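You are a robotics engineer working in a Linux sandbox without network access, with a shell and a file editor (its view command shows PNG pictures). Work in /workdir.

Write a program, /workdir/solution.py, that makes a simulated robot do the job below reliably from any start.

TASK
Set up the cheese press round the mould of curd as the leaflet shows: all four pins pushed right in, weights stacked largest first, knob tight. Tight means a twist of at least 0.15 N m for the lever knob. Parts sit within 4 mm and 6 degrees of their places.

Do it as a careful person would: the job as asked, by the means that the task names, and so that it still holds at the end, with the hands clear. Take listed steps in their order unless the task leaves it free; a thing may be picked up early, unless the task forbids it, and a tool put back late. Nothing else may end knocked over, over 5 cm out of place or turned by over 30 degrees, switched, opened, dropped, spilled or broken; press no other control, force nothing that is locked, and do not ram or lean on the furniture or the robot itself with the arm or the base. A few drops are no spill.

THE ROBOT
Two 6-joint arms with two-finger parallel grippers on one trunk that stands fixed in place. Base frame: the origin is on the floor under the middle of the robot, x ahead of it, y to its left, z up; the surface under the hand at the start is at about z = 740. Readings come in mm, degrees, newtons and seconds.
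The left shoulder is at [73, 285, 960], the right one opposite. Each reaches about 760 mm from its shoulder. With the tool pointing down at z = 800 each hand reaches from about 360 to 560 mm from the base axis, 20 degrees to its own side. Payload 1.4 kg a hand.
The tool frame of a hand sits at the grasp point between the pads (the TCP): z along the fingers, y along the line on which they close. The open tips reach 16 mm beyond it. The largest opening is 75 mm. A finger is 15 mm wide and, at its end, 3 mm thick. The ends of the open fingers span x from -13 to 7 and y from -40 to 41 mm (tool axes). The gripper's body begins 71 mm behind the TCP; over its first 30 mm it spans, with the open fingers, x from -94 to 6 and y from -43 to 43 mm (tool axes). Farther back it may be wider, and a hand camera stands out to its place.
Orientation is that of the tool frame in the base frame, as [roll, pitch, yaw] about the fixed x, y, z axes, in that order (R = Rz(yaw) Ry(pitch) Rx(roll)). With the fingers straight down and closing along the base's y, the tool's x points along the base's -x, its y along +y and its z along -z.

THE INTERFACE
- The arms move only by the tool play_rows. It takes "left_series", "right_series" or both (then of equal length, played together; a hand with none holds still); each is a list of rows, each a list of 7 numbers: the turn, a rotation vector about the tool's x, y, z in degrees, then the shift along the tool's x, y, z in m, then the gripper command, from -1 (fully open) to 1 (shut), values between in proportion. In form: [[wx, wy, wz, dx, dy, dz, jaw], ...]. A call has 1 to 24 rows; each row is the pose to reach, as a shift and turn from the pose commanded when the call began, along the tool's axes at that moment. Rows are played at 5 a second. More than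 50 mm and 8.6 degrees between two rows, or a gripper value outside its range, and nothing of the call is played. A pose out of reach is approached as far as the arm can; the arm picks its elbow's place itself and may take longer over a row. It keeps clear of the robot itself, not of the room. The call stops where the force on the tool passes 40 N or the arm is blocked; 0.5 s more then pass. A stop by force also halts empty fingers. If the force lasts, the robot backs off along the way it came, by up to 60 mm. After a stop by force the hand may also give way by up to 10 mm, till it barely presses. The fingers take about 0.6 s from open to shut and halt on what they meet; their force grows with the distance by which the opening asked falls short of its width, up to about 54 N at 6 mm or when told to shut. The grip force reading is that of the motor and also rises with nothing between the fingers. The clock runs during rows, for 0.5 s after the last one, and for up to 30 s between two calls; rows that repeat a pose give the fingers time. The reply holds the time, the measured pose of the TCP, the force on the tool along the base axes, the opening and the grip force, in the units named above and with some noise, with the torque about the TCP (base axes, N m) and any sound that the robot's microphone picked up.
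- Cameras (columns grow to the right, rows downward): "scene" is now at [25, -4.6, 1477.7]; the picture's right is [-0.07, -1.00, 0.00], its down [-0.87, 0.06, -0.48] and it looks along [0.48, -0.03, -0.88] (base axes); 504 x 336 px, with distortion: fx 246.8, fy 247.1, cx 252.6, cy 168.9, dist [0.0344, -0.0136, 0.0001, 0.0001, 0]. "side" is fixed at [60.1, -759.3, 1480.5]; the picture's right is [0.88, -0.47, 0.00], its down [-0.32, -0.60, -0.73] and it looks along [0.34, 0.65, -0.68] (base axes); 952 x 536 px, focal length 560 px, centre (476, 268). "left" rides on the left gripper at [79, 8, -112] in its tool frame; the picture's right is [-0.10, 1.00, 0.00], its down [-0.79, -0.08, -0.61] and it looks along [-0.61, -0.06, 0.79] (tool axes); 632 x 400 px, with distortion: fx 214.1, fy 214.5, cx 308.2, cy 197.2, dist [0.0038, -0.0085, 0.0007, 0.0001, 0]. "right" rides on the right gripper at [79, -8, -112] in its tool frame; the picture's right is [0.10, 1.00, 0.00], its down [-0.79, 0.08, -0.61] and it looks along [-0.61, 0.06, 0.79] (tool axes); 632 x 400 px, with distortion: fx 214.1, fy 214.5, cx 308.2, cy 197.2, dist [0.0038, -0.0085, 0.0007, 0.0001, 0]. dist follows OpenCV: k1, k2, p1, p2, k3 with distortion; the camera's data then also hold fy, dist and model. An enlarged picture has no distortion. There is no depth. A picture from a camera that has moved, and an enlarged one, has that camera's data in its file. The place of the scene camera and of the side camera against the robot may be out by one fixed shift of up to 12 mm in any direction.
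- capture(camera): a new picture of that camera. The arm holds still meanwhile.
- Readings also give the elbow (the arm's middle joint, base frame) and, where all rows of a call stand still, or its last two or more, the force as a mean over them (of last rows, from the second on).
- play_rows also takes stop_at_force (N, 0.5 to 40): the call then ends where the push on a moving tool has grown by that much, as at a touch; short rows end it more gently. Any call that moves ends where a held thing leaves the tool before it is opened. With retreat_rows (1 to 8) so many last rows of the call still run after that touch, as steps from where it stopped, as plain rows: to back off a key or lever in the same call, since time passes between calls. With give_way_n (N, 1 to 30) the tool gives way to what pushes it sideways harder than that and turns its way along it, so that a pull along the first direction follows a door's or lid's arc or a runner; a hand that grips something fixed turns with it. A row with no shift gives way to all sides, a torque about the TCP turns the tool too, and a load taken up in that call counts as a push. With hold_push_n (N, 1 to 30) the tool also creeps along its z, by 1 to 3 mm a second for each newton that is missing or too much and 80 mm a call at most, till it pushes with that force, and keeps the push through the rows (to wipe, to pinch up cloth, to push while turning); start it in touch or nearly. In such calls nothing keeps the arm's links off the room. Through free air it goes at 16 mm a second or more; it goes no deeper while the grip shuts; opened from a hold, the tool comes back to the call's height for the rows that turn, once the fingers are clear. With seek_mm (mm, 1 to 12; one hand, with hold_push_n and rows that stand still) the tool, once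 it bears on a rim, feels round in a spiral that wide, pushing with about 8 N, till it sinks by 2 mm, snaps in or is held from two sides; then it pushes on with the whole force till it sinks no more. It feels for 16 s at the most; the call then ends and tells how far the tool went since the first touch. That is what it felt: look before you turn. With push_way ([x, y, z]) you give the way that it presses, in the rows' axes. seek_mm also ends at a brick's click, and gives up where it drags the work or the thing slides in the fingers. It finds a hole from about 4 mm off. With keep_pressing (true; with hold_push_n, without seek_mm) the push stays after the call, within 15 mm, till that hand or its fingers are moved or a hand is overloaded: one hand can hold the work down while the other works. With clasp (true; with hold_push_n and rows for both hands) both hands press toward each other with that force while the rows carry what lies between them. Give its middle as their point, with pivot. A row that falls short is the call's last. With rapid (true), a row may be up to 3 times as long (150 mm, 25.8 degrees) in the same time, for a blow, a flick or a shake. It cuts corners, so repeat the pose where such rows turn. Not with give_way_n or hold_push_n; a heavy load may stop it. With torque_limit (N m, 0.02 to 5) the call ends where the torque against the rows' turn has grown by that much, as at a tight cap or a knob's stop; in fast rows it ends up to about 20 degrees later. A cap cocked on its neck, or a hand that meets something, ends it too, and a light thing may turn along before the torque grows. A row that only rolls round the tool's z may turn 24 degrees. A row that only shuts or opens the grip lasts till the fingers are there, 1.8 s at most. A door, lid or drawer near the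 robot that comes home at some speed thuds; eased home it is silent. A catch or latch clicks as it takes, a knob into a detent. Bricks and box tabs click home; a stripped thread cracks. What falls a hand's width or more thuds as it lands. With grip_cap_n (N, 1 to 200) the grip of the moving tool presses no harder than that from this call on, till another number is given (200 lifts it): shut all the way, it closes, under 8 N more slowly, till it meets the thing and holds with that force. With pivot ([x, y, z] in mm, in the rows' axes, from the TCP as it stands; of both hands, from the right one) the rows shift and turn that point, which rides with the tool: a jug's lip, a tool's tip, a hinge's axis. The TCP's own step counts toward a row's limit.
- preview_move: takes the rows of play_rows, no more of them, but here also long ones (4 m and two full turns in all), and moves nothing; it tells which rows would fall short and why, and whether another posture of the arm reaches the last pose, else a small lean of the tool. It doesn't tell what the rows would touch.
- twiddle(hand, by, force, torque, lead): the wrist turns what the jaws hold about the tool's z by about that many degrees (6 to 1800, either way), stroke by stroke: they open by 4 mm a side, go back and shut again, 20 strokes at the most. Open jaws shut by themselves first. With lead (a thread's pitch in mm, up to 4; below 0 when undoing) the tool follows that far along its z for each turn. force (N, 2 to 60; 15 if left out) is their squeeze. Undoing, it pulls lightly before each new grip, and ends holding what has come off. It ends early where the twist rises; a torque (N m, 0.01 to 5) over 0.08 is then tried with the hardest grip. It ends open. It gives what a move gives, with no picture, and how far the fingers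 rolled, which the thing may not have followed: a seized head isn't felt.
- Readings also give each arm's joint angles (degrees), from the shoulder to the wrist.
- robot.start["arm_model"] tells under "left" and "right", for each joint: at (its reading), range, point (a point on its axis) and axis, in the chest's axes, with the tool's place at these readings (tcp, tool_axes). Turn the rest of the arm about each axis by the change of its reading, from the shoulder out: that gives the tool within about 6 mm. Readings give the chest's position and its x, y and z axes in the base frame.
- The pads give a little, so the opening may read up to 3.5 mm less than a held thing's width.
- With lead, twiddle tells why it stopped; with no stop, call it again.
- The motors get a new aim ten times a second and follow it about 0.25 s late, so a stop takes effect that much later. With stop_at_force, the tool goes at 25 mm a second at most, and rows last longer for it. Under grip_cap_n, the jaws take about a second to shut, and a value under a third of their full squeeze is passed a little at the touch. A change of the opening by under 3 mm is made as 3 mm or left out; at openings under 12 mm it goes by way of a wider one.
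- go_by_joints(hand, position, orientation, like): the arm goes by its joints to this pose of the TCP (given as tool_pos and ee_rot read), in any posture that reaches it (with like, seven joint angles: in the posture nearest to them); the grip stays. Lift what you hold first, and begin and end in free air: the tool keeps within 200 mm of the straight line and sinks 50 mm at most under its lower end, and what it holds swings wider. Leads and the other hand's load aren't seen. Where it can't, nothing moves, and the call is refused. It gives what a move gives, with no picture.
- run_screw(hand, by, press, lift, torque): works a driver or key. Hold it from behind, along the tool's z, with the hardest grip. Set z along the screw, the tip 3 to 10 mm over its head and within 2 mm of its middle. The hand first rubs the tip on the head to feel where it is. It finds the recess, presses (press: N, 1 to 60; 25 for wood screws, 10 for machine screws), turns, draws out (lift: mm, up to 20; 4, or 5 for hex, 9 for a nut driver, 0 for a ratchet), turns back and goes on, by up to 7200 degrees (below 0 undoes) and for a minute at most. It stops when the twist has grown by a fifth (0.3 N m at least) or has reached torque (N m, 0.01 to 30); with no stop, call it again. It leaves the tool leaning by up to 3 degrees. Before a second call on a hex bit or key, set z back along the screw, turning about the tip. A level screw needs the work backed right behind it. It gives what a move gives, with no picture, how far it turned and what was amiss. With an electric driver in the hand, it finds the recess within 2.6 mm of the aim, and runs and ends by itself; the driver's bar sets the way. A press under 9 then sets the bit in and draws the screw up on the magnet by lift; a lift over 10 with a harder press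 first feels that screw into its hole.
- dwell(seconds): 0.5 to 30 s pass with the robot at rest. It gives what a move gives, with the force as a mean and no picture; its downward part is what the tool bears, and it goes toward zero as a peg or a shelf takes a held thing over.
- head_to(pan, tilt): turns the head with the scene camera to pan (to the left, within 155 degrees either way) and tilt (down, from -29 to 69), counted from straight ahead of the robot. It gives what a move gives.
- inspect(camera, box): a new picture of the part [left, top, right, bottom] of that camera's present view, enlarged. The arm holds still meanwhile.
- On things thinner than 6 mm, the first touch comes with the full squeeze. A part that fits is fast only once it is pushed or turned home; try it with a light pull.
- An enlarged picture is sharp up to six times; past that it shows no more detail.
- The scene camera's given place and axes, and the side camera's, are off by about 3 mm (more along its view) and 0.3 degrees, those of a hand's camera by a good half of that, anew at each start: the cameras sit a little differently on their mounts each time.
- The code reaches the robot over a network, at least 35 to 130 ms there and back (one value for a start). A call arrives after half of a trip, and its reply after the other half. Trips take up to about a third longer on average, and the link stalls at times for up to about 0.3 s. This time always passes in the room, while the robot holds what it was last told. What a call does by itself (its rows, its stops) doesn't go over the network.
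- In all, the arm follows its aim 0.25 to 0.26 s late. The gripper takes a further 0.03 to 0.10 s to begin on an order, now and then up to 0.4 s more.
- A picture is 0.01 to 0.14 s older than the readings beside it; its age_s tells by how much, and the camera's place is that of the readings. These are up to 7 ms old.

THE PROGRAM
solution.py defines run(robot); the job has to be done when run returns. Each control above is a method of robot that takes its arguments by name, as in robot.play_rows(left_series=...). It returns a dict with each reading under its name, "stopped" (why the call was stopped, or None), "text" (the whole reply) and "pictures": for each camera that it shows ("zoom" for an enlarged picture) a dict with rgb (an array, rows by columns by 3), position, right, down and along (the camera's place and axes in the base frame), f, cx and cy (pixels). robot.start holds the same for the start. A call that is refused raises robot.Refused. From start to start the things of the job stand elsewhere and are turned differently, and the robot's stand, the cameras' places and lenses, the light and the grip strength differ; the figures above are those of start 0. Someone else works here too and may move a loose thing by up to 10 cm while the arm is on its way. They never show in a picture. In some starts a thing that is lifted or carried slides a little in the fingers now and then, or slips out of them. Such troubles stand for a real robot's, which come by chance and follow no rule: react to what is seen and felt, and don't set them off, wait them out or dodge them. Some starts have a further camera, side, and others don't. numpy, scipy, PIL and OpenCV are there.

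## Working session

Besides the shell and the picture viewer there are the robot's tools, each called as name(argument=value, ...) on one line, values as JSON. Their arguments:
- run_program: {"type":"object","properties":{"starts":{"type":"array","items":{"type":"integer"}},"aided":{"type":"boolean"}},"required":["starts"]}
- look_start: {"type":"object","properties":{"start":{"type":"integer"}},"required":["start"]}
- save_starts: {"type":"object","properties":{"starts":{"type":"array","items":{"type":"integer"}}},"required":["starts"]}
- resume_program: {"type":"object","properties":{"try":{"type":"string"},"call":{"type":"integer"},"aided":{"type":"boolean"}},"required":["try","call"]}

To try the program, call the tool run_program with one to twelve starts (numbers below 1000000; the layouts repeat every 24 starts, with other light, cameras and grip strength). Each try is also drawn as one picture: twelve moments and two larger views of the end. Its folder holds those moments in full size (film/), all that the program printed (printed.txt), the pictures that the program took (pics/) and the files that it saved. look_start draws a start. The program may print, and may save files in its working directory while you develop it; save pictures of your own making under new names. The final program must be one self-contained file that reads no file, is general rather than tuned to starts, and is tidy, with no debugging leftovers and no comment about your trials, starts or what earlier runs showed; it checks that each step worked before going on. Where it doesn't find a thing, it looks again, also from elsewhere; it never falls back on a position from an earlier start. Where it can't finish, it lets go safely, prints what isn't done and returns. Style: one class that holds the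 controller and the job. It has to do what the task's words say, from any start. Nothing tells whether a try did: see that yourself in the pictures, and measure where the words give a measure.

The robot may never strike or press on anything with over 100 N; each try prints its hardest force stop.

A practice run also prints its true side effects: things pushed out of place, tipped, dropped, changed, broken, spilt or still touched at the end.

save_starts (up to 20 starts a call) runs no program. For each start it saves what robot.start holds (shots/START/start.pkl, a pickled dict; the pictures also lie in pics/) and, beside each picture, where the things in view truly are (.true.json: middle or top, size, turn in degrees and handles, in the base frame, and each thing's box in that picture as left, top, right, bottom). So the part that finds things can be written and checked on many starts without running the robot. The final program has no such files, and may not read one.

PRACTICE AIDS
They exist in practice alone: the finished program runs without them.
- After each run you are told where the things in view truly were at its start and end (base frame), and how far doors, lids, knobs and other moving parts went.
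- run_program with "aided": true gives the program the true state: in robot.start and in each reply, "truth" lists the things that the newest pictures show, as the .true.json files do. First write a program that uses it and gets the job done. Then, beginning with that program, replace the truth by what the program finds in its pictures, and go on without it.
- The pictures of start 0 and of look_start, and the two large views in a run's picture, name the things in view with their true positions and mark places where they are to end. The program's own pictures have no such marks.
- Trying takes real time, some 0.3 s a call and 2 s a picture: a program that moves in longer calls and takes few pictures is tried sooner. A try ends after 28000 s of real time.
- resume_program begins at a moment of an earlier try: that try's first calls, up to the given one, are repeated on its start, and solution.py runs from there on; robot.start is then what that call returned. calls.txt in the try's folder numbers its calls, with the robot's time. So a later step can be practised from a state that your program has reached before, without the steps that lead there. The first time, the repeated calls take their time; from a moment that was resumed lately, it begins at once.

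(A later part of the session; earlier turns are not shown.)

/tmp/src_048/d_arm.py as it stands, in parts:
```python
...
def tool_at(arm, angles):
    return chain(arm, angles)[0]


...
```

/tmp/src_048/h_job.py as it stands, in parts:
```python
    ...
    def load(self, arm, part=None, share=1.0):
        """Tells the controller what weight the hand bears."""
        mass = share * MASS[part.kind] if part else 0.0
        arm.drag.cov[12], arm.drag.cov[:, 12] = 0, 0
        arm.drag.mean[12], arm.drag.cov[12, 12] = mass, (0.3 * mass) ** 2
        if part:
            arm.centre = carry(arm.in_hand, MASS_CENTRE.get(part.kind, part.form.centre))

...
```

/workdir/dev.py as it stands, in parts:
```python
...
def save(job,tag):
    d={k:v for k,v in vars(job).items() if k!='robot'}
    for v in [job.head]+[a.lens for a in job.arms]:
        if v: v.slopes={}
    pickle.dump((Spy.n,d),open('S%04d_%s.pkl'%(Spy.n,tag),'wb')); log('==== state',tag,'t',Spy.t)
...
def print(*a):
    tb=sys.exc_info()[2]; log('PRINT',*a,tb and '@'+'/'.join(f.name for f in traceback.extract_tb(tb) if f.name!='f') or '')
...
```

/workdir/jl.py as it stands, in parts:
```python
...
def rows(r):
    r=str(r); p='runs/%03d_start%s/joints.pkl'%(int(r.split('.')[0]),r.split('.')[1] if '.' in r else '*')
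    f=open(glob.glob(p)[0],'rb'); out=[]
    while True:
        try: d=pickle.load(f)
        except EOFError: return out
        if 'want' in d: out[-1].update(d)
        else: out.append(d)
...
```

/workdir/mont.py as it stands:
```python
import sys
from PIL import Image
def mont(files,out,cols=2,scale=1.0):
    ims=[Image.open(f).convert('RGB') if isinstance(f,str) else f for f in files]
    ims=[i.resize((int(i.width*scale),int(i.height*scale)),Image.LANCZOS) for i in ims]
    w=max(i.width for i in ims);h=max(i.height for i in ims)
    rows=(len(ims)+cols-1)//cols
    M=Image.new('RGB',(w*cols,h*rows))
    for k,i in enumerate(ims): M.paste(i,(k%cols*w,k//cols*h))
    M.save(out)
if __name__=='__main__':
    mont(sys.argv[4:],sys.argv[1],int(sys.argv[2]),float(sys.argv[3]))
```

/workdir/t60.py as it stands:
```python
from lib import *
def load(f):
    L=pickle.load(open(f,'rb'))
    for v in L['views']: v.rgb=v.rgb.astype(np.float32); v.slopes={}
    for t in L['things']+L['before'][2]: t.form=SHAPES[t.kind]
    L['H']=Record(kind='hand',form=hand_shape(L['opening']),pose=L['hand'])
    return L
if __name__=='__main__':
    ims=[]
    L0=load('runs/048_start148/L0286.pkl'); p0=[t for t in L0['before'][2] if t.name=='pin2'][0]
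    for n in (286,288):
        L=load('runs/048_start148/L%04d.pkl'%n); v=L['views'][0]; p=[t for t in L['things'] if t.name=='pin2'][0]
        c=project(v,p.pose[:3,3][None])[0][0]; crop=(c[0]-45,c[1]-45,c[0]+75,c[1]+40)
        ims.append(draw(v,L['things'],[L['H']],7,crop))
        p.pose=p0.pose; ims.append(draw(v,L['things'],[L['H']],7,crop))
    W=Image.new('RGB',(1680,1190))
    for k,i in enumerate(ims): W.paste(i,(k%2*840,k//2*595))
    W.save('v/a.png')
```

View /workdir/v/a.png

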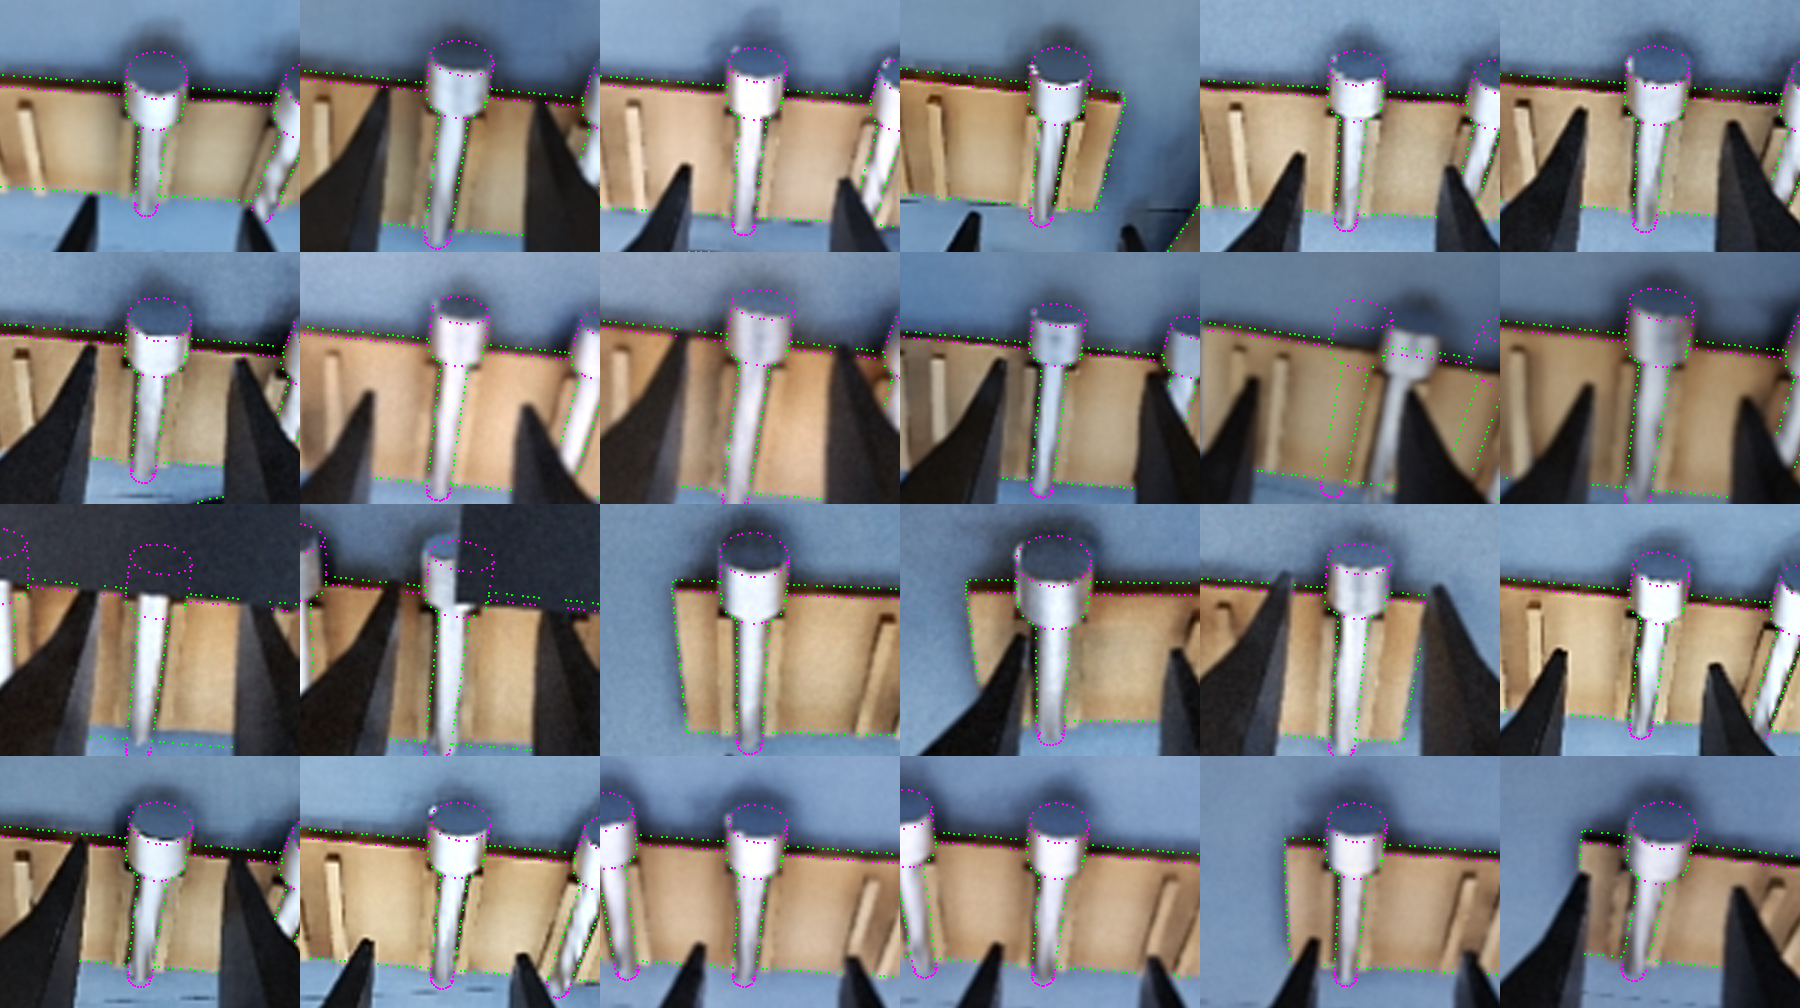

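```bash
cd /workdir && export OMP_NUM_THREADS=1; cat sub.py; grep -n "PRINT\|STOPPED" runs/048_start164/log.txt | cut -c1-260 | grep -v "torque grew"; grep -n "PRINT" runs/048_start150/log.txt | cut -c1-200; grep -h "knob gap" -B3 -A3 runs/048_start164/log.txt | tail -40 | cut -c1-220
```

```text
def rd(f): return open(f if '.' in f and f[1]!='_' else 'src/'+f).read()
def wr(f,s): open(f if '.' in f and f[1]!='_' else 'src/'+f,'w').write(s)
def sub(f,a,b,n=1):
    s=rd(f); assert s.count(a)>=1,(f,a); wr(f,s.replace(a,b) if n==0 else s.replace(a,b,n))
def cut(f,a,b,new):
    s=rd(f); i=s.index(a); j=s.index(b,i+1) if b else len(s); wr(f,s[:i]+new+s[j:])
A,B,C,D,P,F,G,H='a_geom.py','b_parts.py','c_vision.py','d_arm.py','e_plan.py','f_search.py','g_control.py','h_job.py'
14:[26 183] PRINT RELOOK ['167/0.11', '167/0.11', '289/0.05', '155/0.15']
17:[28 187] PRINT Mishap: the pan is not where it was. @persist/place_frame/<genexpr>/move_aside/take/grip/doubt
26:[41 227] PRINT Mishap: the pan is not where it was. @persist/place_frame/<genexpr>/move_aside/take/grip/doubt
33:[52 263] PRINT RELOOK ['277/0.12', '277/0.12', '221/0.90']
35:[54 269] PRINT RELOOK ['265/0.11', '265/0.11', '209/0.69']
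241:[418 1279] PRINT Mishap: the red is not where it was. @persist/mount/take/grip/doubt
255:[447 1351] PRINT RELOOK ['1186/0.18', '1052/0.30', '1027/0.57']
306:[529 1665] PRINT Mishap: the knob is not where it was. @persist/mount/take/grip/doubt
346:[668 2320] STOPPED None ['left hand out of reach, approached as far as the arm can: row 4 (row 4: joint 4 at its end (1 is at the shoulder); short by 5.0 mm and 0.0 degrees)', "left joints allow a turn about the tool's z of: [10.0, -40.0]"]
347:[669 2321] PRINT Mishap: the left arm fell short. @persist/tighten/back_off/slide/drive/play/play
357:[701 2418] STOPPED None ['left hand out of reach, approached as far as the arm can: row 3 (row 3: joint 4 at its end (1 is at the shoulder); short by 7.0 mm and 0.0 degrees)', "left joints allow a turn about the tool's z of: [10.0, -40.0]"]
358:[702 2418] PRINT Mishap: the left arm fell short. @persist/tighten/back_off/slide/drive/play/play
362:[722 2513] STOPPED stopped in row 18 (left hand): the held thing left the tool; the commanded pose is now the measured one ["left joints allow a turn about the tool's z of: [50.0, -190.0]", 'stopped in row 18 (left hand): the held thing left the tool; the 
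366:[733 2542] PRINT RELOOK ['1751/0.41', '1752/0.44', '1750/0.44', '1744/0.46']
373:[742 2568] PRINT The cheese press is set up. 
159:[289 969] PRINT Mishap: the lever did not come between the pads. @persist/mount/take/grip
311:[635 2296] PRINT The cheese press is set up. 
[607 2025] knob gap 3.2
[626 2131] look l hand [ 0.9 -0.1 -0.6] [-0.2  0.1  0. ] focus [-0.2 -0.5 -1.6] [ 1.  -1.1  1.4] TRUE [(array([120.6,  -0.8, 262. ]), 1)] est [119.7   0.2 263.6] fram:276/0.43 knob:344/0.54
[626 2131] knob gap 1.6
[645 2242] look l hand [ 0.3  0.2 -0.6] [-0.1  0.3 -0.2] focus [-0.4 -0.5 -1.6] [-0.  -0.7 -4.4] TRUE [(array([120.6,  -0.8, 260. ]), 1)] est [119.4  -0.  262. ] fram:275/0.54 knob:345/0.55
[645 2242] knob gap 0.0
[656 2302] STOPPED stopped in row 4 (left hand): the torque grew by the amount asked; the commanded pose is now the measured one ["left joints allow a turn about the tool's z of: [180.0, -60.0]", 'stopped in row 4 (left 
[660 2307] look l hand [ 0.2  0.1 -0.7] [-0.   0.1  0.2] focus [-0.6 -1.  -0.4] [ -0.9  -0.5 -13. ] TRUE [(array([120.6,  -0.8, 260. ]), 1)] est [119.8  -0.1 261.6] fram:248/0.47 knob:305/0.51
[660 2307] knob gap -0.4
[663 2314] STOPPED stopped in row 4 (left hand): the torque grew by the amount asked; the commanded pose is now the measured one ["left joints allow a turn about the tool's z of: [190.0, -50.0]", 'stopped in row 4 (left 
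[667 2319] look l hand [-0.6  0.4 -1.3] [0.1 0.3 0. ] focus [ 0.8 -2.2 -0.4] [-0.7 -0.5 -6.2] TRUE [(array([121.4,  -0.3, 260. ]), 1)] est [119.8  -0.  261.6] fram:271/0.54 knob:304/0.55
[667 2319] knob gap -0.4
[668 2320] STOPPED None ['left hand out of reach, approached as far as the arm can: row 4 (row 4: joint 4 at its end (1 is at the shoulder); short by 5.0 mm and 0.0 degrees)', "left joints allow a turn about the tool's z
[669 2321] PRINT Mishap: the left arm fell short. @persist/tighten/back_off/slide/drive/play/play
[672 2324] travel left [ 416.  219. 1049.] miss [ 3.5 -1.3 -0.4] m 0.00
[674 2327] look l hand [-0.2  0.6  1.4] [-0.1 -0.1  0. ] focus [-0.2 -0.6 -1.6] [-0.4  0.1 -3.2] TRUE [(array([121.4,  -0.3, 260. ]), 1)] est [118.7  -0.  260.4] fram:414/0.52 knob:288/0.52
[674 2327] knob gap -1.6
[689 2394] STOPPED stopped in row 7 (left hand): the torque grew by the amount asked; the commanded pose is now the measured one ["left joints allow a turn about the tool's z of: [160.0, -80.0]", 'stopped in row 7 (left 
[693 2400] look l hand [ 0.4 -0.  -1.1] [ 0.   0.2 -0.2] focus [-1.  -1.1 -0.2] [ -0.9   0.7 -15.6] TRUE [(array([120.6,  -0.8, 260. ]), 1)] est [120.1  -0.1 261.8] fram:257/0.65 knob:342/0.57
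[693 2400] knob gap -0.2
[696 2410] STOPPED stopped in row 7 (left hand): the torque grew by the amount asked; the commanded pose is now the measured one ["left joints allow a turn about the tool's z of: [160.0, -80.0]", 'stopped in row 7 (left 
[700 2416] look l hand [ 0.6  0.3 -0.6] [-0.1  0.   0.1] focus [-0.7 -1.1 -0.3] [-0.9  0.4 -2.4] TRUE [(array([120.6,  -0.8, 260. ]), 1)] est [119.7  -0.  261.7] fram:260/0.50 knob:346/0.56
[700 2416] knob gap -0.3
[701 2418] STOPPED None ['left hand out of reach, approached as far as the arm can: row 3 (row 3: joint 4 at its end (1 is at the shoulder); short by 7.0 mm and 0.0 degrees)', "left joints allow a turn about the tool's z
[702 2418] PRINT Mishap: the left arm fell short. @persist/tighten/back_off/slide/drive/play/play
[705 2422] travel left [ 416.  218. 1049.] miss [ 1.7 -0.4 -0.4] m 0.00
[707 2424] look l hand [-1.1  0.7  0.8] [-0.1  0.2  0.1] focus [-0.6  0.3 -1.4] [ 0.2 -0.4  0.4] TRUE [(array([120.6,  -0.8, 260. ]), 1)] est [118.7  -0.5 260.6] fram:404/0.50 knob:309/0.50
[707 2424] knob gap -1.4
[722 2513] STOPPED stopped in row 18 (left hand): the held thing left the tool; the commanded pose is now the measured one ["left joints allow a turn about the tool's z of: [50.0, -190.0]", 'stopped in row 18 (left hand)
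[726 2522] look l hand [ 0.1  0.8 -1.4] [0.  0.2 0.2] focus [ 0.   0.4 -0.7] [ 0.1 -0.6 -2.9] TRUE [(array([121.1,  -1.7, 260. ]), 1)] est [118.8  -0.1 261.3] fram:290/0.51 knob:347/0.54
[726 2522] knob gap -0.7
[729 2534] STOPPED stopped in row 7 (left hand): the torque grew by the amount asked; the commanded pose is now the measured one ["left joints allow a turn about the tool's z of: [160.0, -80.0]", 'stopped in row 7 (left 
[733 2542] PRINT RELOOK ['1751/0.41', '1752/0.44', '1750/0.44', '1744/0.46']
[733 2542] look l hand [ 0.4 -0.4 -0.4] [ 0.   0.1 -0.2] focus [ 0.1 -0.2 -0.6] [-0.9 -1.1 -4.3] TRUE [(array([120.6,  -0.8, 260. ]), 1)] est [118.8   0.  261.3] fram:292/0.43 knob:342/0.33
[733 2542] knob gap -0.6
[736 2556] STOPPED stopped in row 7 (left hand): the torque grew by the amount asked; the commanded pose is now the measured one ["left joints allow a turn about the tool's z of: [150.0, -90.0]", 'stopped in row 7 (left 
[740 2563] look l hand [ 0.7 -0.6 -0.6] [-0.1 -0.1  0.1] focus [-0.8 -1.2 -0.4] [-1.1  0.1  0.8] TRUE [(array([120.6,  -0.8, 260. ]), 1)] est [120.   -0.1 261.6] fram:277/0.46 knob:346/0.51
[740 2563] knob gap -0.4
[742 2568] travel left [ 60. 560. 980.] miss [13.8  8.3 -4.7] m 0.00
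[742 2568] PRINT The cheese press is set up. 
[742 2568] RSS 274 cpu 136 t 1501.9
```

```bash
cd /workdir && export OMP_NUM_THREADS=1; cat jl.py; python jl.py 48.164 664 670; python - <<'E'
from lib import *
n,d=pickle.load(open(sorted(glob.glob('runs/048_start164/S*'))[-1],'rb'))
for a in d['arms']: print(a.limits.T, a.faults.mean, a.drag.mean)
s=pickle.load(open('shots/0/start.pkl','rb')); print(s['arm_model']['left']['range'],s['arm_model']['left']['at'])
f=open('runs/048_start164/joints.pkl','rb')
while 1:
    try: r=pickle.load(f)
    except EOFError: break
    if r.get('n') in (668,701): print(r['cmds'],r['m1'],r['q'])
E
grep -h "at its end" runs/04[3-8]*/log.txt | cut -c1-200 | head -20
```

```text
from lib import *
def rows(r):
    r=str(r); p='runs/%03d_start%s/joints.pkl'%(int(r.split('.')[0]),r.split('.')[1] if '.' in r else '*')
    f=open(glob.glob(p)[0],'rb'); out=[]
    while True:
        try: d=pickle.load(f)
        except EOFError: return out
        if 'want' in d: out[-1].update(d)
        else: out.append(d)
_st=pickle.load(open('shots/0/start.pkl','rb')); ARMS={h:make_arm(h,_st['arm_model'][h],np.array(_st['chest position'])) for h in('left','right')}
if __name__=='__main__':
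    f=lambda a:' '.join('%5.1f'%x for x in a)
    for d in rows(sys.argv[1]):
        if int(sys.argv[2])<=d['n']<=int(sys.argv[3]):
            a=ARMS[d['arm']]; c,m,m0=tool_at(a,d['cmds'][-1]),tool_at(a,d['m1']),tool_at(a,d['m0'])
            print(d['n'],len(d['cmds']),'moved',f(m[:3,3]-m0[:3,3]),'|lead',f(c[:3,3]-m[:3,3]),'%.1f'%apart(c,m)[1],'|jl',f(d['cmds'][-1]-d['m1']),'F',d['F'],'m %.2f'%d['drag'][12],d['op'])
664 6 moved  -2.2   1.3  -0.5 |lead   3.3  -1.2   2.3 4.2 |jl   0.1  -1.3   1.4  -3.3  -0.8   5.3 F [-1.4, 1.3, -0.8] m 0.00 54.3
665 3 moved  -2.1   0.4  -1.2 |lead   4.0  -3.3   2.0 3.8 |jl  -0.4  -0.6   0.5  -2.5   0.1   4.4 F [-5.4, 5.4, -3.4] m 0.00 54.3
670 6 moved   1.5  -1.0  -0.1 |lead  -0.1   0.4   1.8 0.6 |jl   0.0  -0.6   0.4  -0.6  -0.0   0.7 F [3.3, -2.8, 2.9] m 0.00 54.3
[[-120.    -88.01   12.    -74.25  -88.   -118.  ]
 [ 120.    117.99  161.25  101.75   88.    118.  ]] [ -0.14   0.18   0.12   0.01  -0.12  -0.37   0.73   0.87  -1.67  -5.08  -0.85  -1.1    0.    -0.     0.94 -27.33  -5.37   2.05   0.46  -0.18  -2.31] [ 0.09  0.32 -0.56  0.41  0.39 -0.16  0.17  0.98  1.23  0.78  0.42  0.64  0.  ]
[[-120.    -88.02   12.    -74.22  -88.   -118.  ]
 [ 120.    117.98  161.23  101.78   88.    118.  ]] [ 0.   -0.   -0.    0.   -0.   -0.   -0.02 -0.17  0.61  1.59 -1.17 -2.8   0.06 -0.01  0.33  9.01 -1.46  0.94  1.4  -1.32 -1.22] [-0.19  0.41 -0.05 -0.1   0.07 -0.19  0.4   1.36  0.73  0.73  0.71  0.65  0.  ]
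[[-148.0, 173.0], [-88.0, 118.0], [0.0, 0.0], [2.0, 175.0], [-88.0, 88.0], [2.0, 178.0], [-118.0, 118.0]] [50.39, 29.27, 0.0, 66.71, 83.25, 89.97, 49.72]
[1 12] right 60 15 -15 755 joint 4 at its end (1 is at th 7.0 x 367 gap 132 [  87.   -8. -122.] [318. -81. 895.] lee 23
[1 16] right 60 -90 10 755 joint 6 at its end (1 is at th 12.0 x 372 gap 136 [-70. -51. -62.] [ 321. -119.  828.] lee -9
[62 373] STOPPED None ['left hand out of reach, approached as far as the arm can: row 5 (row 5: joint 4, 5 at its end (1 is at the shoulder); short by 26.0 mm and 9.0 degrees)', "left joints allow a t
[64 375] STOPPED None ['left hand out of reach, approached as far as the arm can: row 2 (row 2: joint 4, 5 at its end (1 is at the shoulder); short by 4.0 mm and 1.0 degrees)', "left joints allow a tu
[66 377] STOPPED None ['left hand out of reach, approached as far as the arm can: row 1 (row 1: joint 4, 5 at its end (1 is at the shoulder); short by 33.0 mm and 6.0 degrees)', "left joints allow a t
[68 379] STOPPED None ['left hand out of reach, approached as far as the arm can: row 1 (row 1: joint 4, 5 at its end (1 is at the shoulder); short by 19.0 mm and 7.0 degrees)', "left joints allow a t
[70 383] STOPPED None ['left hand out of reach, approached as far as the arm can: row 1 (row 1: joint 4 at its end (1 is at the shoulder); short by 24.0 mm and 6.0 degrees)', "left joints allow a turn
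[73 392] STOPPED None ['left hand out of reach, approached as far as the arm can: row 1 (row 1: joint 5 at its end (1 is at the shoulder); short by 43.0 mm and 5.0 degrees)', "left joints allow a turn
[668 2320] STOPPED None ['left hand out of reach, approached as far as the arm can: row 4 (row 4: joint 4 at its end (1 is at the shoulder); short by 5.0 mm and 0.0 degrees)', "left joints allow a tur
[701 2418] STOPPED None ['left hand out of reach, approached as far as the arm can: row 3 (row 3: joint 4 at its end (1 is at the shoulder); short by 7.0 mm and 0.0 degrees)', "left joints allow a tur
```

```bash
cd /workdir && export OMP_NUM_THREADS=1; python - <<'E'
from jl import *
R=rows('48.164')
for d in R:
    if d['n'] in (664,665,670,698,699,703,741): print(d['n'],d['cmds'][-1],d['m1'],d['q'])
mx=[]
for p in glob.glob('runs/04[68]_*'):
    R=rows(p[6:8]+'.'+p.split('start')[1]); mx.append(np.max([d['cmds'].max(0) for d in R],0)); 
print(np.sort(np.array(mx),0)[-5:])
E
grep -n "" runs/048_start164/calls.txt | sed -n 666,670p | cut -c1-400
```

```text
664 [-21.63  10.62  74.77  79.54  37.33 -59.03] [-21.76  11.95  73.41  82.89  38.15 -64.35] [21.8, 11.9, 0.0, 87.1, 69.1, 128.2, 64.3]
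665 [-22.67  16.28  67.83  88.98  39.83 -67.81] [-22.26  16.85  67.37  91.45  39.78 -72.22] [22.3, 16.9, 0.0, 81.0, 77.8, 129.8, 72.2]
670 [-22.18  18.16  58.91  99.37  39.88 -72.89] [-22.23  18.78  58.49  99.98  39.89 -73.57] [22.2, 18.9, 0.0, 72.1, 86.3, 129.9, 73.5]
698 [-22.7   16.41  67.48  89.35  39.81 -67.78] [-22.03  17.66  65.82  92.32  39.37 -71.83] [22.0, 17.7, 0.0, 79.5, 78.6, 129.4, 71.9]
703 [-21.91  18.67  58.55  98.85  39.36 -71.89] [-21.95  19.65  57.82  99.65  39.48 -72.65] [21.9, 19.6, 0.0, 71.5, 85.9, 129.5, 72.5]
741 [-22.47  17.9   57.43  97.22  38.79 -66.65] [-22.34  18.73  56.11  99.49  39.41 -69.63] [22.3, 18.8, 0.0, 69.7, 85.8, 129.4, 69.6]
[[  92.54   72.33  142.15   99.39   56.26   95.63]
 [  93.13   72.63  143.34  101.58   57.89   97.08]
 [  93.37   76.65  143.51  102.67   59.38  108.72]
 [  95.03   86.59  149.5   104.25   60.4   113.59]
 [ 132.41 3642.93  210.83 3787.64  102.43  369.35]]
666:666 1341.4 s capture
667:667 1341.5 s inspect
668:668 1343.4 s play_rows
669:669 1344.2 s go_by_joints
670:670 1345.9 s play_rows
```

```bash
cd /workdir && export OMP_NUM_THREADS=1; python - <<'E'
from jl import *
for p in sorted(glob.glob('runs/04[68]_*')):
    R=rows(p[6:8]+'.'+p.split('start')[1])
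    for i,d in enumerate(R):
        if np.abs(d['cmds']).max()>170:
            print(p,d['n'],d['cmds'],d['m0'],d['m1'],d['drag']); break
E
```

```text
runs/046_start140 47 [[   19.42   667.33 -1138.55   667.99    -1.03     4.89]
 [   19.42   667.33 -1138.55   667.99    -1.03     4.89]
 [   19.42   667.33 -1138.55   667.99    -1.03     4.89]
 [   19.42   667.33 -1138.55   667.99    -1.03     4.89]
 [   19.42   667.33 -1138.55   667.99    -1.03     4.89]
 [   19.42   667.33 -1138.55   667.99    -1.03     4.89]] [20.09 88.52  5.22 54.42 -3.51  4.66] [19.68 78.78 19.75 64.65 -1.68  5.53] [ 0.21 -1.04  0.49 -0.55 -0.49  0.22  0.36  1.17  0.78  1.08  0.7   0.44  0.  ]
```

```bash
cd /workdir && grep -H "RELOOK" runs/04[68]_*/log.txt | sed -e 's/runs.//' -e 's/.log.txt//' -e 's/PRINT RELOOK//' -e "s/'//g" | cut -c1-120; sed -n 10,40p runs/048_start164/log.txt | cut -c1-200
```

```text
046_start132:[363 1279]  [1129/0.40, 1099/0.40, 1076/0.45, 1073/0.45]
046_start140:[44 317]  [512/0.11, 549/0.13, 545/0.13, 465/0.14]
048_start144:[344 1077]  [717/0.41, 713/0.42, 699/0.41, 700/0.41]
048_start164:[26 183]  [167/0.11, 167/0.11, 289/0.05, 155/0.15]
048_start164:[52 263]  [277/0.12, 277/0.12, 221/0.90]
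048_start164:[54 269]  [265/0.11, 265/0.11, 209/0.69]
048_start164:[447 1351]  [1186/0.18, 1052/0.30, 1027/0.57]
048_start164:[733 2542]  [1751/0.41, 1752/0.44, 1750/0.44, 1744/0.46]
[16 138] look l hand [ 1.3 -0.7  2.1] [-0.1 -0.3  0. ] held [0.8 0.2 0.4] [0.4 0.4 0. ] fram:484/0.72 bar:351/0.75
[18 149] travel left [388. 598. 792.] miss [-1.5  0.4 -3.7] m 0.12
[19 151] look l hand [-0.2 -5.4 -1. ] [-0.8 -0.5 -0.2] held [ 1.4 -0.1 -0.1] [ 0.2 -0.   0. ] fram:7/0.43 bar:353/0.79
[25 178] travel left [669. 518. 821.] miss [ 1.7 -1.4 -3.9] m 0.00
[26 183] PRINT RELOOK ['167/0.11', '167/0.11', '289/0.05', '155/0.15']
[26 183] look l hand [-0.5 -7.2 -4.9] [-0.5  0.1 -0.3] focus [-0.4  2.8  0. ] [ 0.   0.  -0.1] fram:0/0.00 pan:421/0.05
[28 187] look l hand [1.4 2.8 3.6] [ 0.8 -0.7  0.3] focus [ 4.  -3.8  0. ] [0.  0.  1.7] fram:0/0.00 pan:833/0.39
[28 187] PRINT Mishap: the pan is not where it was. @persist/place_frame/<genexpr>/move_aside/take/grip/doubt
[30 191] FIND pan [705.  473.1 740. ]
[31 197] travel left [ 60. 560. 980.] miss [-0.4 10.5  6.1] m 0.00
[36 203]   searched pan 4 [(93, 704, 471, 750, 0), (87, 703, 471, 750, 0)]
[37 205]   searched pan 1 [(91, 705, 472, 750, 0), (83, 705, 472, 750, 0)]
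[37 205] FOUND pan [705.7 472.7 740. ] [0. 0. 1.] TRUE [([707.0, 479.0, 750.0], 0)]
[38 221] travel left [683. 420. 821.] miss [ -8.8  -2.5 -16.9] m 0.00
[39 223] look l hand [ 0.7  1.1 -0.5] [ 0.3 -0.3 -0.1] focus [-3.  -0.3  0. ] [0.  0.  0.1] fram:0/0.00 pan:315/0.09
[41 227] look l hand [-2.8  0.7 -5.9] [-0.2  0.8  0.2] focus [ 3.5 -1.3  0. ] [0. 0. 0.] fram:0/0.00 pan:727/0.06
[41 227] PRINT Mishap: the pan is not where it was. @persist/place_frame/<genexpr>/move_aside/take/grip/doubt
[43 230] FIND pan [705.7 472.7 740. ]
[44 235] travel left [ 60. 560. 980.] miss [ -1.3  -5.  -10.5] m 0.00
[49 242]   searched pan 4 [(92, 704, 471, 750, 0), (88, 703, 471, 750, 0)]
[50 245]   searched pan 1 [(92, 705, 472, 750, 0), (83, 705, 472, 750, 0)]
[50 245] FOUND pan [705.9 472.8 740. ] [0. 0. 1.] TRUE [([707.0, 479.0, 750.0], 0)]
[51 260] travel left [660. 507. 821.] miss [0.  1.5 2.7] m 0.00
[52 263] PRINT RELOOK ['277/0.12', '277/0.12', '221/0.90']
[52 263] look l hand [ 7.8  3.7 27.4] [ 0.7 -2.7 -0.1] focus [ 1.2 -0.1  0. ] [ 0.   0.  -0.4] fram:0/0.00 pan:338/0.67
[54 269] PRINT RELOOK ['265/0.11', '265/0.11', '209/0.69']
[54 269] look l hand [-14.   -5.2 -20.9] [-0.9  3.1  0.9] focus [ 2.3 -1.4  0. ] [ 0.   0.  -0.1] fram:0/0.00 pan:342/0.61
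[58 281] gripped pan left opening 2.9 width 3 cost 6.1 tilt 49 q [ 15.  81.  21.  38.  23. -18.]
[60 287] look l hand [-2.2  4.3  3.6] [ 0.1 -0.   1.3] held [-1.3  0.5 -6.3] [-0.1  0.4  0.2] fram:0/0.00 pan:324/0.75
[62 303] travel left [ 366. -227.  791.] miss [0.4 1.1 0.7] m 0.11
[63 304] look l hand [ 5.6  3.6 -3.6] [ 1.2 -0.6 -1.8] held [-0.6  1.2 -0.6] [ 0.1 -0.2  0.1] fram:0/0.00 pan:320/0.69
```

```bash
cd /workdir && export OMP_NUM_THREADS=1; python - <<'E'
from jl import *
from t60 import load
R=rows('48.164')
for d in R:
    if 24<=d['n']<=60: print(d['n'],d['cmds'][-1],d['m1'],d['q'],d['t'],d['F'])
for n in (26,39,52,54,60):
    L=load('runs/048_start164/L%04d.pkl'%n); print(n,L['link'],L['before'][0][:3,3],L['hand'][:3,3],L['hand'][:3,2])
ims=[Image.open('runs/048_start164/L%04d.jpg'%n).crop((0,0,948,600)) for n in (26,39,52,54)]
W=Image.new('RGB',(1896,1200))
for k,i in enumerate(ims): W.paste(i,(k%2*948,k//2*600))
W.save('v/a.png')
E
```

```text
24 [40.93 40.48 71.24 52.37 -2.03 11.67] [40.84 42.2  72.3  51.81 -2.   11.4 ] [-40.8, 42.2, 0.0, 86.1, 38.0, 88.0, -11.4] 68.5 [-0.1, -1.4, -3.9]
25 [18.06 72.78 25.02 39.18  9.83 -5.79] [17.79 71.23 25.9  39.52  9.86 -6.26] [-17.8, 71.2, 0.0, 39.7, 25.7, 99.8, 6.2] 77.4 [-7.7, -2.9, -0.3]
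29 [17.69 71.27 25.9  38.55 10.21 -6.34] [17.7  71.19 25.18 39.36  9.82 -6.23] [-17.7, 71.2, 0.0, 38.9, 25.6, 99.9, 6.3] 81.0 [3.6, 1.5, -0.3]
30 [17.59 71.83 16.11 48.36 10.17 -6.31] [17.65 71.77 16.24 46.32  9.85 -6.25] [-17.6, 72.0, 0.0, 29.4, 32.9, 99.9, 6.3] 83.0 [8.3, 3.0, 0.2]
31 [85.22 -2.65 92.97 86.11  1.14 -3.34] [84.39 -1.81 94.1  85.83  1.75 -4.31] [-84.4, -1.8, 0.0, 107.8, 72.1, 91.7, 4.3] 88.2 [2.4, 1.8, -2.8]
38 [ 15.1   74.31  20.67  43.29 -22.59  23.17] [ 15.05  72.53  20.41  44.21 -21.81  22.29] [-15.0, 72.5, 0.0, 34.1, 30.5, 68.2, -22.3] 101.5 [-3.4, -1.1, 1.8]
42 [ 15.48  73.02  20.37  43.95 -22.11  22.59] [ 15.22  72.37  20.87  43.67 -21.78  22.38] [-15.2, 72.4, 0.0, 34.5, 30.0, 68.3, -22.3] 104.0 [4.1, 0.8, 1.1]
43 [ 17.45  59.58  33.19  44.39 -23.45  24.12] [ 17.09  61.63  34.04  43.96 -23.11  23.6 ] [-17.1, 61.6, 0.0, 47.8, 30.2, 66.9, -23.6] 106.1 [-1.5, -1.0, -3.0]
44 [85.15 -3.21 91.46 86.06  2.05 -4.58] [84.61 -2.42 90.99 85.24  1.65 -4.07] [-84.6, -2.4, 0.0, 104.7, 71.5, 91.7, 4.1] 111.1 [1.8, 4.2, 2.3]
51 [ 14.23  75.15  21.23  44.66  24.07 -19.78] [ 14.34  73.26  21.63  45.46  23.14 -19.22] [-14.3, 73.2, 0.0, 35.4, 31.7, 113.1, 19.2] 124.2 [-0.5, 0.1, 2.4]
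53 [ 15.16  79.01  25.7   39.8   24.38 -18.45] [ 14.71  77.2   25.38  40.2   23.24 -18.99] [-14.7, 77.2, 0.0, 39.2, 26.4, 113.3, 19.0] 128.2 [-2.0, -2.0, 3.6]
55 [ 15.17  82.51  20.97  37.44  23.9  -17.55] [ 14.74  80.71  21.39  37.87  23.04 -18.18] [-14.7, 80.7, 0.0, 35.2, 24.1, 113.1, 18.2] 131.9 [-2.3, -1.5, 2.6]
56 [ 15.14  82.49  20.57  37.51  23.79 -17.5 ] [ 14.74  80.55  21.71  37.91  23.07 -18.02] [-14.7, 80.5, 0.0, 35.5, 24.2, 113.1, 18.1] 134.7 [-5.4, -1.5, 2.8]
57 [ 15.14  82.52  20.36  37.53  23.73 -17.52] [ 14.75  80.79  21.18  38.27  22.87 -18.17] [-14.7, 80.8, 0.0, 34.8, 24.7, 112.9, 18.2] 137.4 [-9.9, -1.9, 2.5]
58 [ 14.86  81.18  20.38  38.4   23.29 -18.13] [ 14.73  80.7   21.39  37.78  23.04 -18.22] [-14.7, 80.8, 0.0, 35.0, 24.1, 113.1, 18.3] 139.2 [-6.5, -1.9, -0.5]
59 [ 14.84  73.92  17.16  45.17  23.48 -18.47] [ 14.71  75.69  19.97  44.1   23.09 -18.21] [-14.7, 75.9, 0.0, 33.3, 30.7, 113.1, 18.3] 141.4 [3.7, 1.2, -4.4]
26 [17.59 71.06 25.98 39.44  9.95 -6.33] [667.62 519.11 824.81] [667.15 511.94 819.94] [ 0.66  0.37 -0.65]
39 [ 15.25  72.36  20.49  44.29 -21.72  22.22] [691.62 422.86 837.82] [692.37 423.97 837.34] [ 0.77 -0.19 -0.61]
52 [ 14.54  73.09  21.71  45.54  23.05 -19.15] [659.84 505.17 818.14] [667.63 508.89 845.5 ] [ 0.57  0.54 -0.62]
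54 [ 14.51  77.03  25.3   40.28  23.15 -19.06] [661.77 507.32 789.48] [647.74 502.17 768.61] [ 0.5   0.53 -0.68]
60 [ 14.55  75.86  20.05  44.02  23.   -18.24] [659.02 505.59 806.5 ] [656.79 509.85 810.09] [ 0.52  0.55 -0.65]
```

View /workdir/v/a.png

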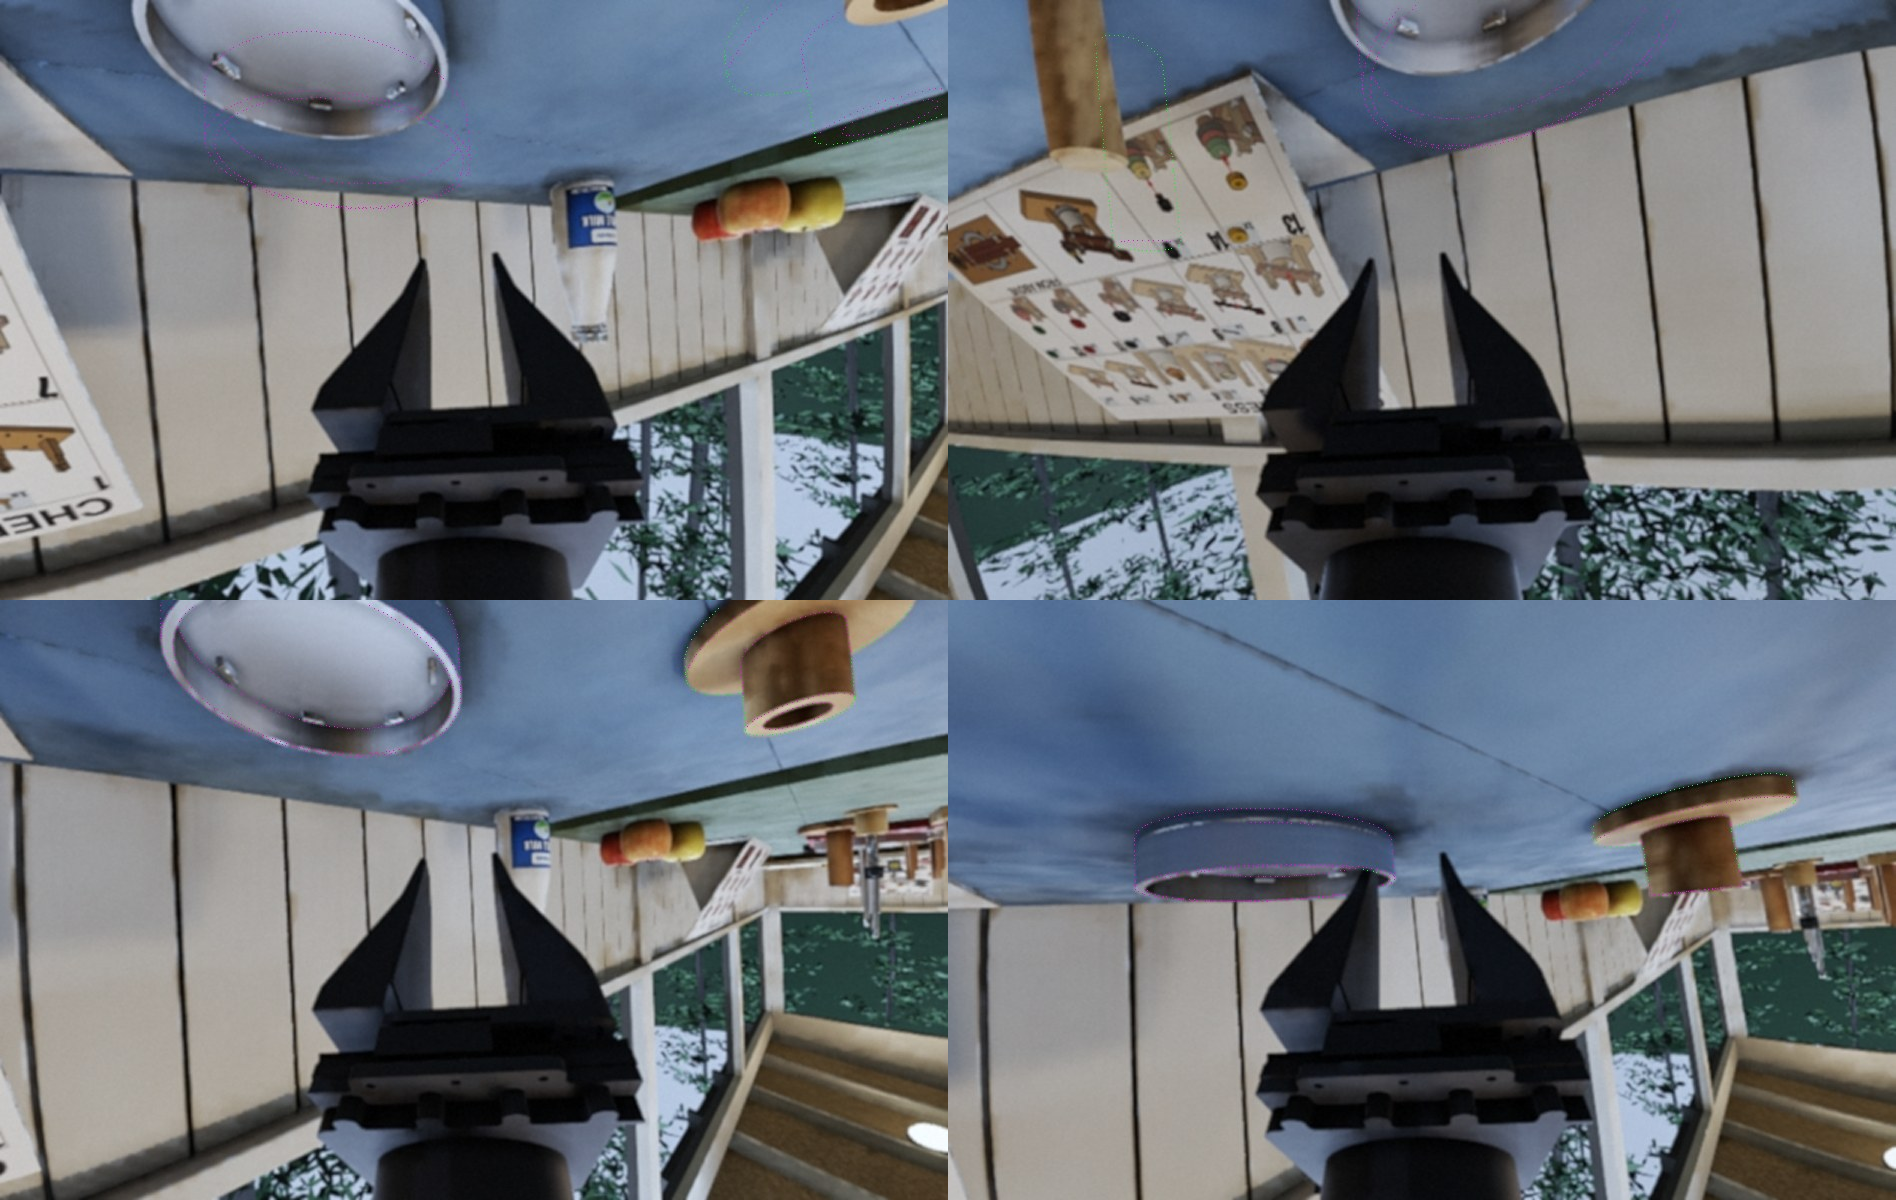

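```bash
cd /workdir && export OMP_NUM_THREADS=1; sed -n 24,29p runs/048_start164/calls.txt; sed -n 50,55p runs/048_start164/calls.txt; ls runs/048_start164/pics | head -30; python - <<'E'
from jl import *
from t60 import load
R=rows('48.164')
for d in R:
    if d['n'] in (25,51,53): print(d['n'],tool_at(ARMS['left'],d['cmds'][-7:])[:,:3,3], tool_at(ARMS['left'],d['m1'])[:3,3])
ims=[]
for n in (26,28,39,41):
    L=load('runs/048_start164/L%04d.pkl'%n); ims.append(Image.fromarray(L['views'][0].rgb.astype(np.uint8)))
W=Image.new('RGB',(1264,800))
for k,i in enumerate(ims): W.paste(i,(k%2*632,k//2*400))
W.save('v/a.png')
E
```

```text
24 68.5 s play_rows
25 77.4 s play_rows
26 77.5 s capture
27 78.7 s capture
28 78.8 s inspect
29 81.0 s play_rows
50 113.4 s inspect
51 124.2 s play_rows
52 124.3 s capture
53 128.2 s play_rows
54 128.3 s capture
55 131.9 s play_rows
000_left.json
000_left.png
000_right.json
000_right.png
000_scene.json
000_scene.png
000_side.json
000_side.png
005_scene.json
005_scene.png
006_zoom.json
006_zoom.png
007_zoom.json
007_zoom.png
008_zoom.json
008_zoom.png
012_left.json
012_left.png
015_left.json
015_left.png
020_left.json
020_left.png
024_left.json
024_left.png
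034_left.json
034_left.png
035_left.json
035_left.png
036_zoom.json
036_zoom.png
25 [[584.14 544.12 820.53]
 [610.66 528.17 826.12]
 [636.14 513.51 829.94]
 [655.52 507.12 820.09]
 [673.93 508.5  806.2 ]
 [673.46 525.08 799.67]
 [673.46 525.08 799.67]] [674.   521.81 810.1 ]
51 [[574.66 606.29 841.47]
 [600.64 585.03 829.59]
 [624.72 561.72 817.58]
 [646.77 536.55 805.47]
 [661.93 516.53 796.33]
 [666.71 509.65 793.28]
 [666.71 509.65 793.28]] [667.9  509.01 809.  ]
53 [[651.38 509.99 745.33]
 [650.34 511.82 742.32]
 [649.27 513.65 739.32]
 [648.31 515.23 736.72]
 [647.63 516.33 734.9 ]
 [647.24 516.96 733.86]
 [647.24 516.96 733.86]] [657.3  510.91 753.4 ]
```

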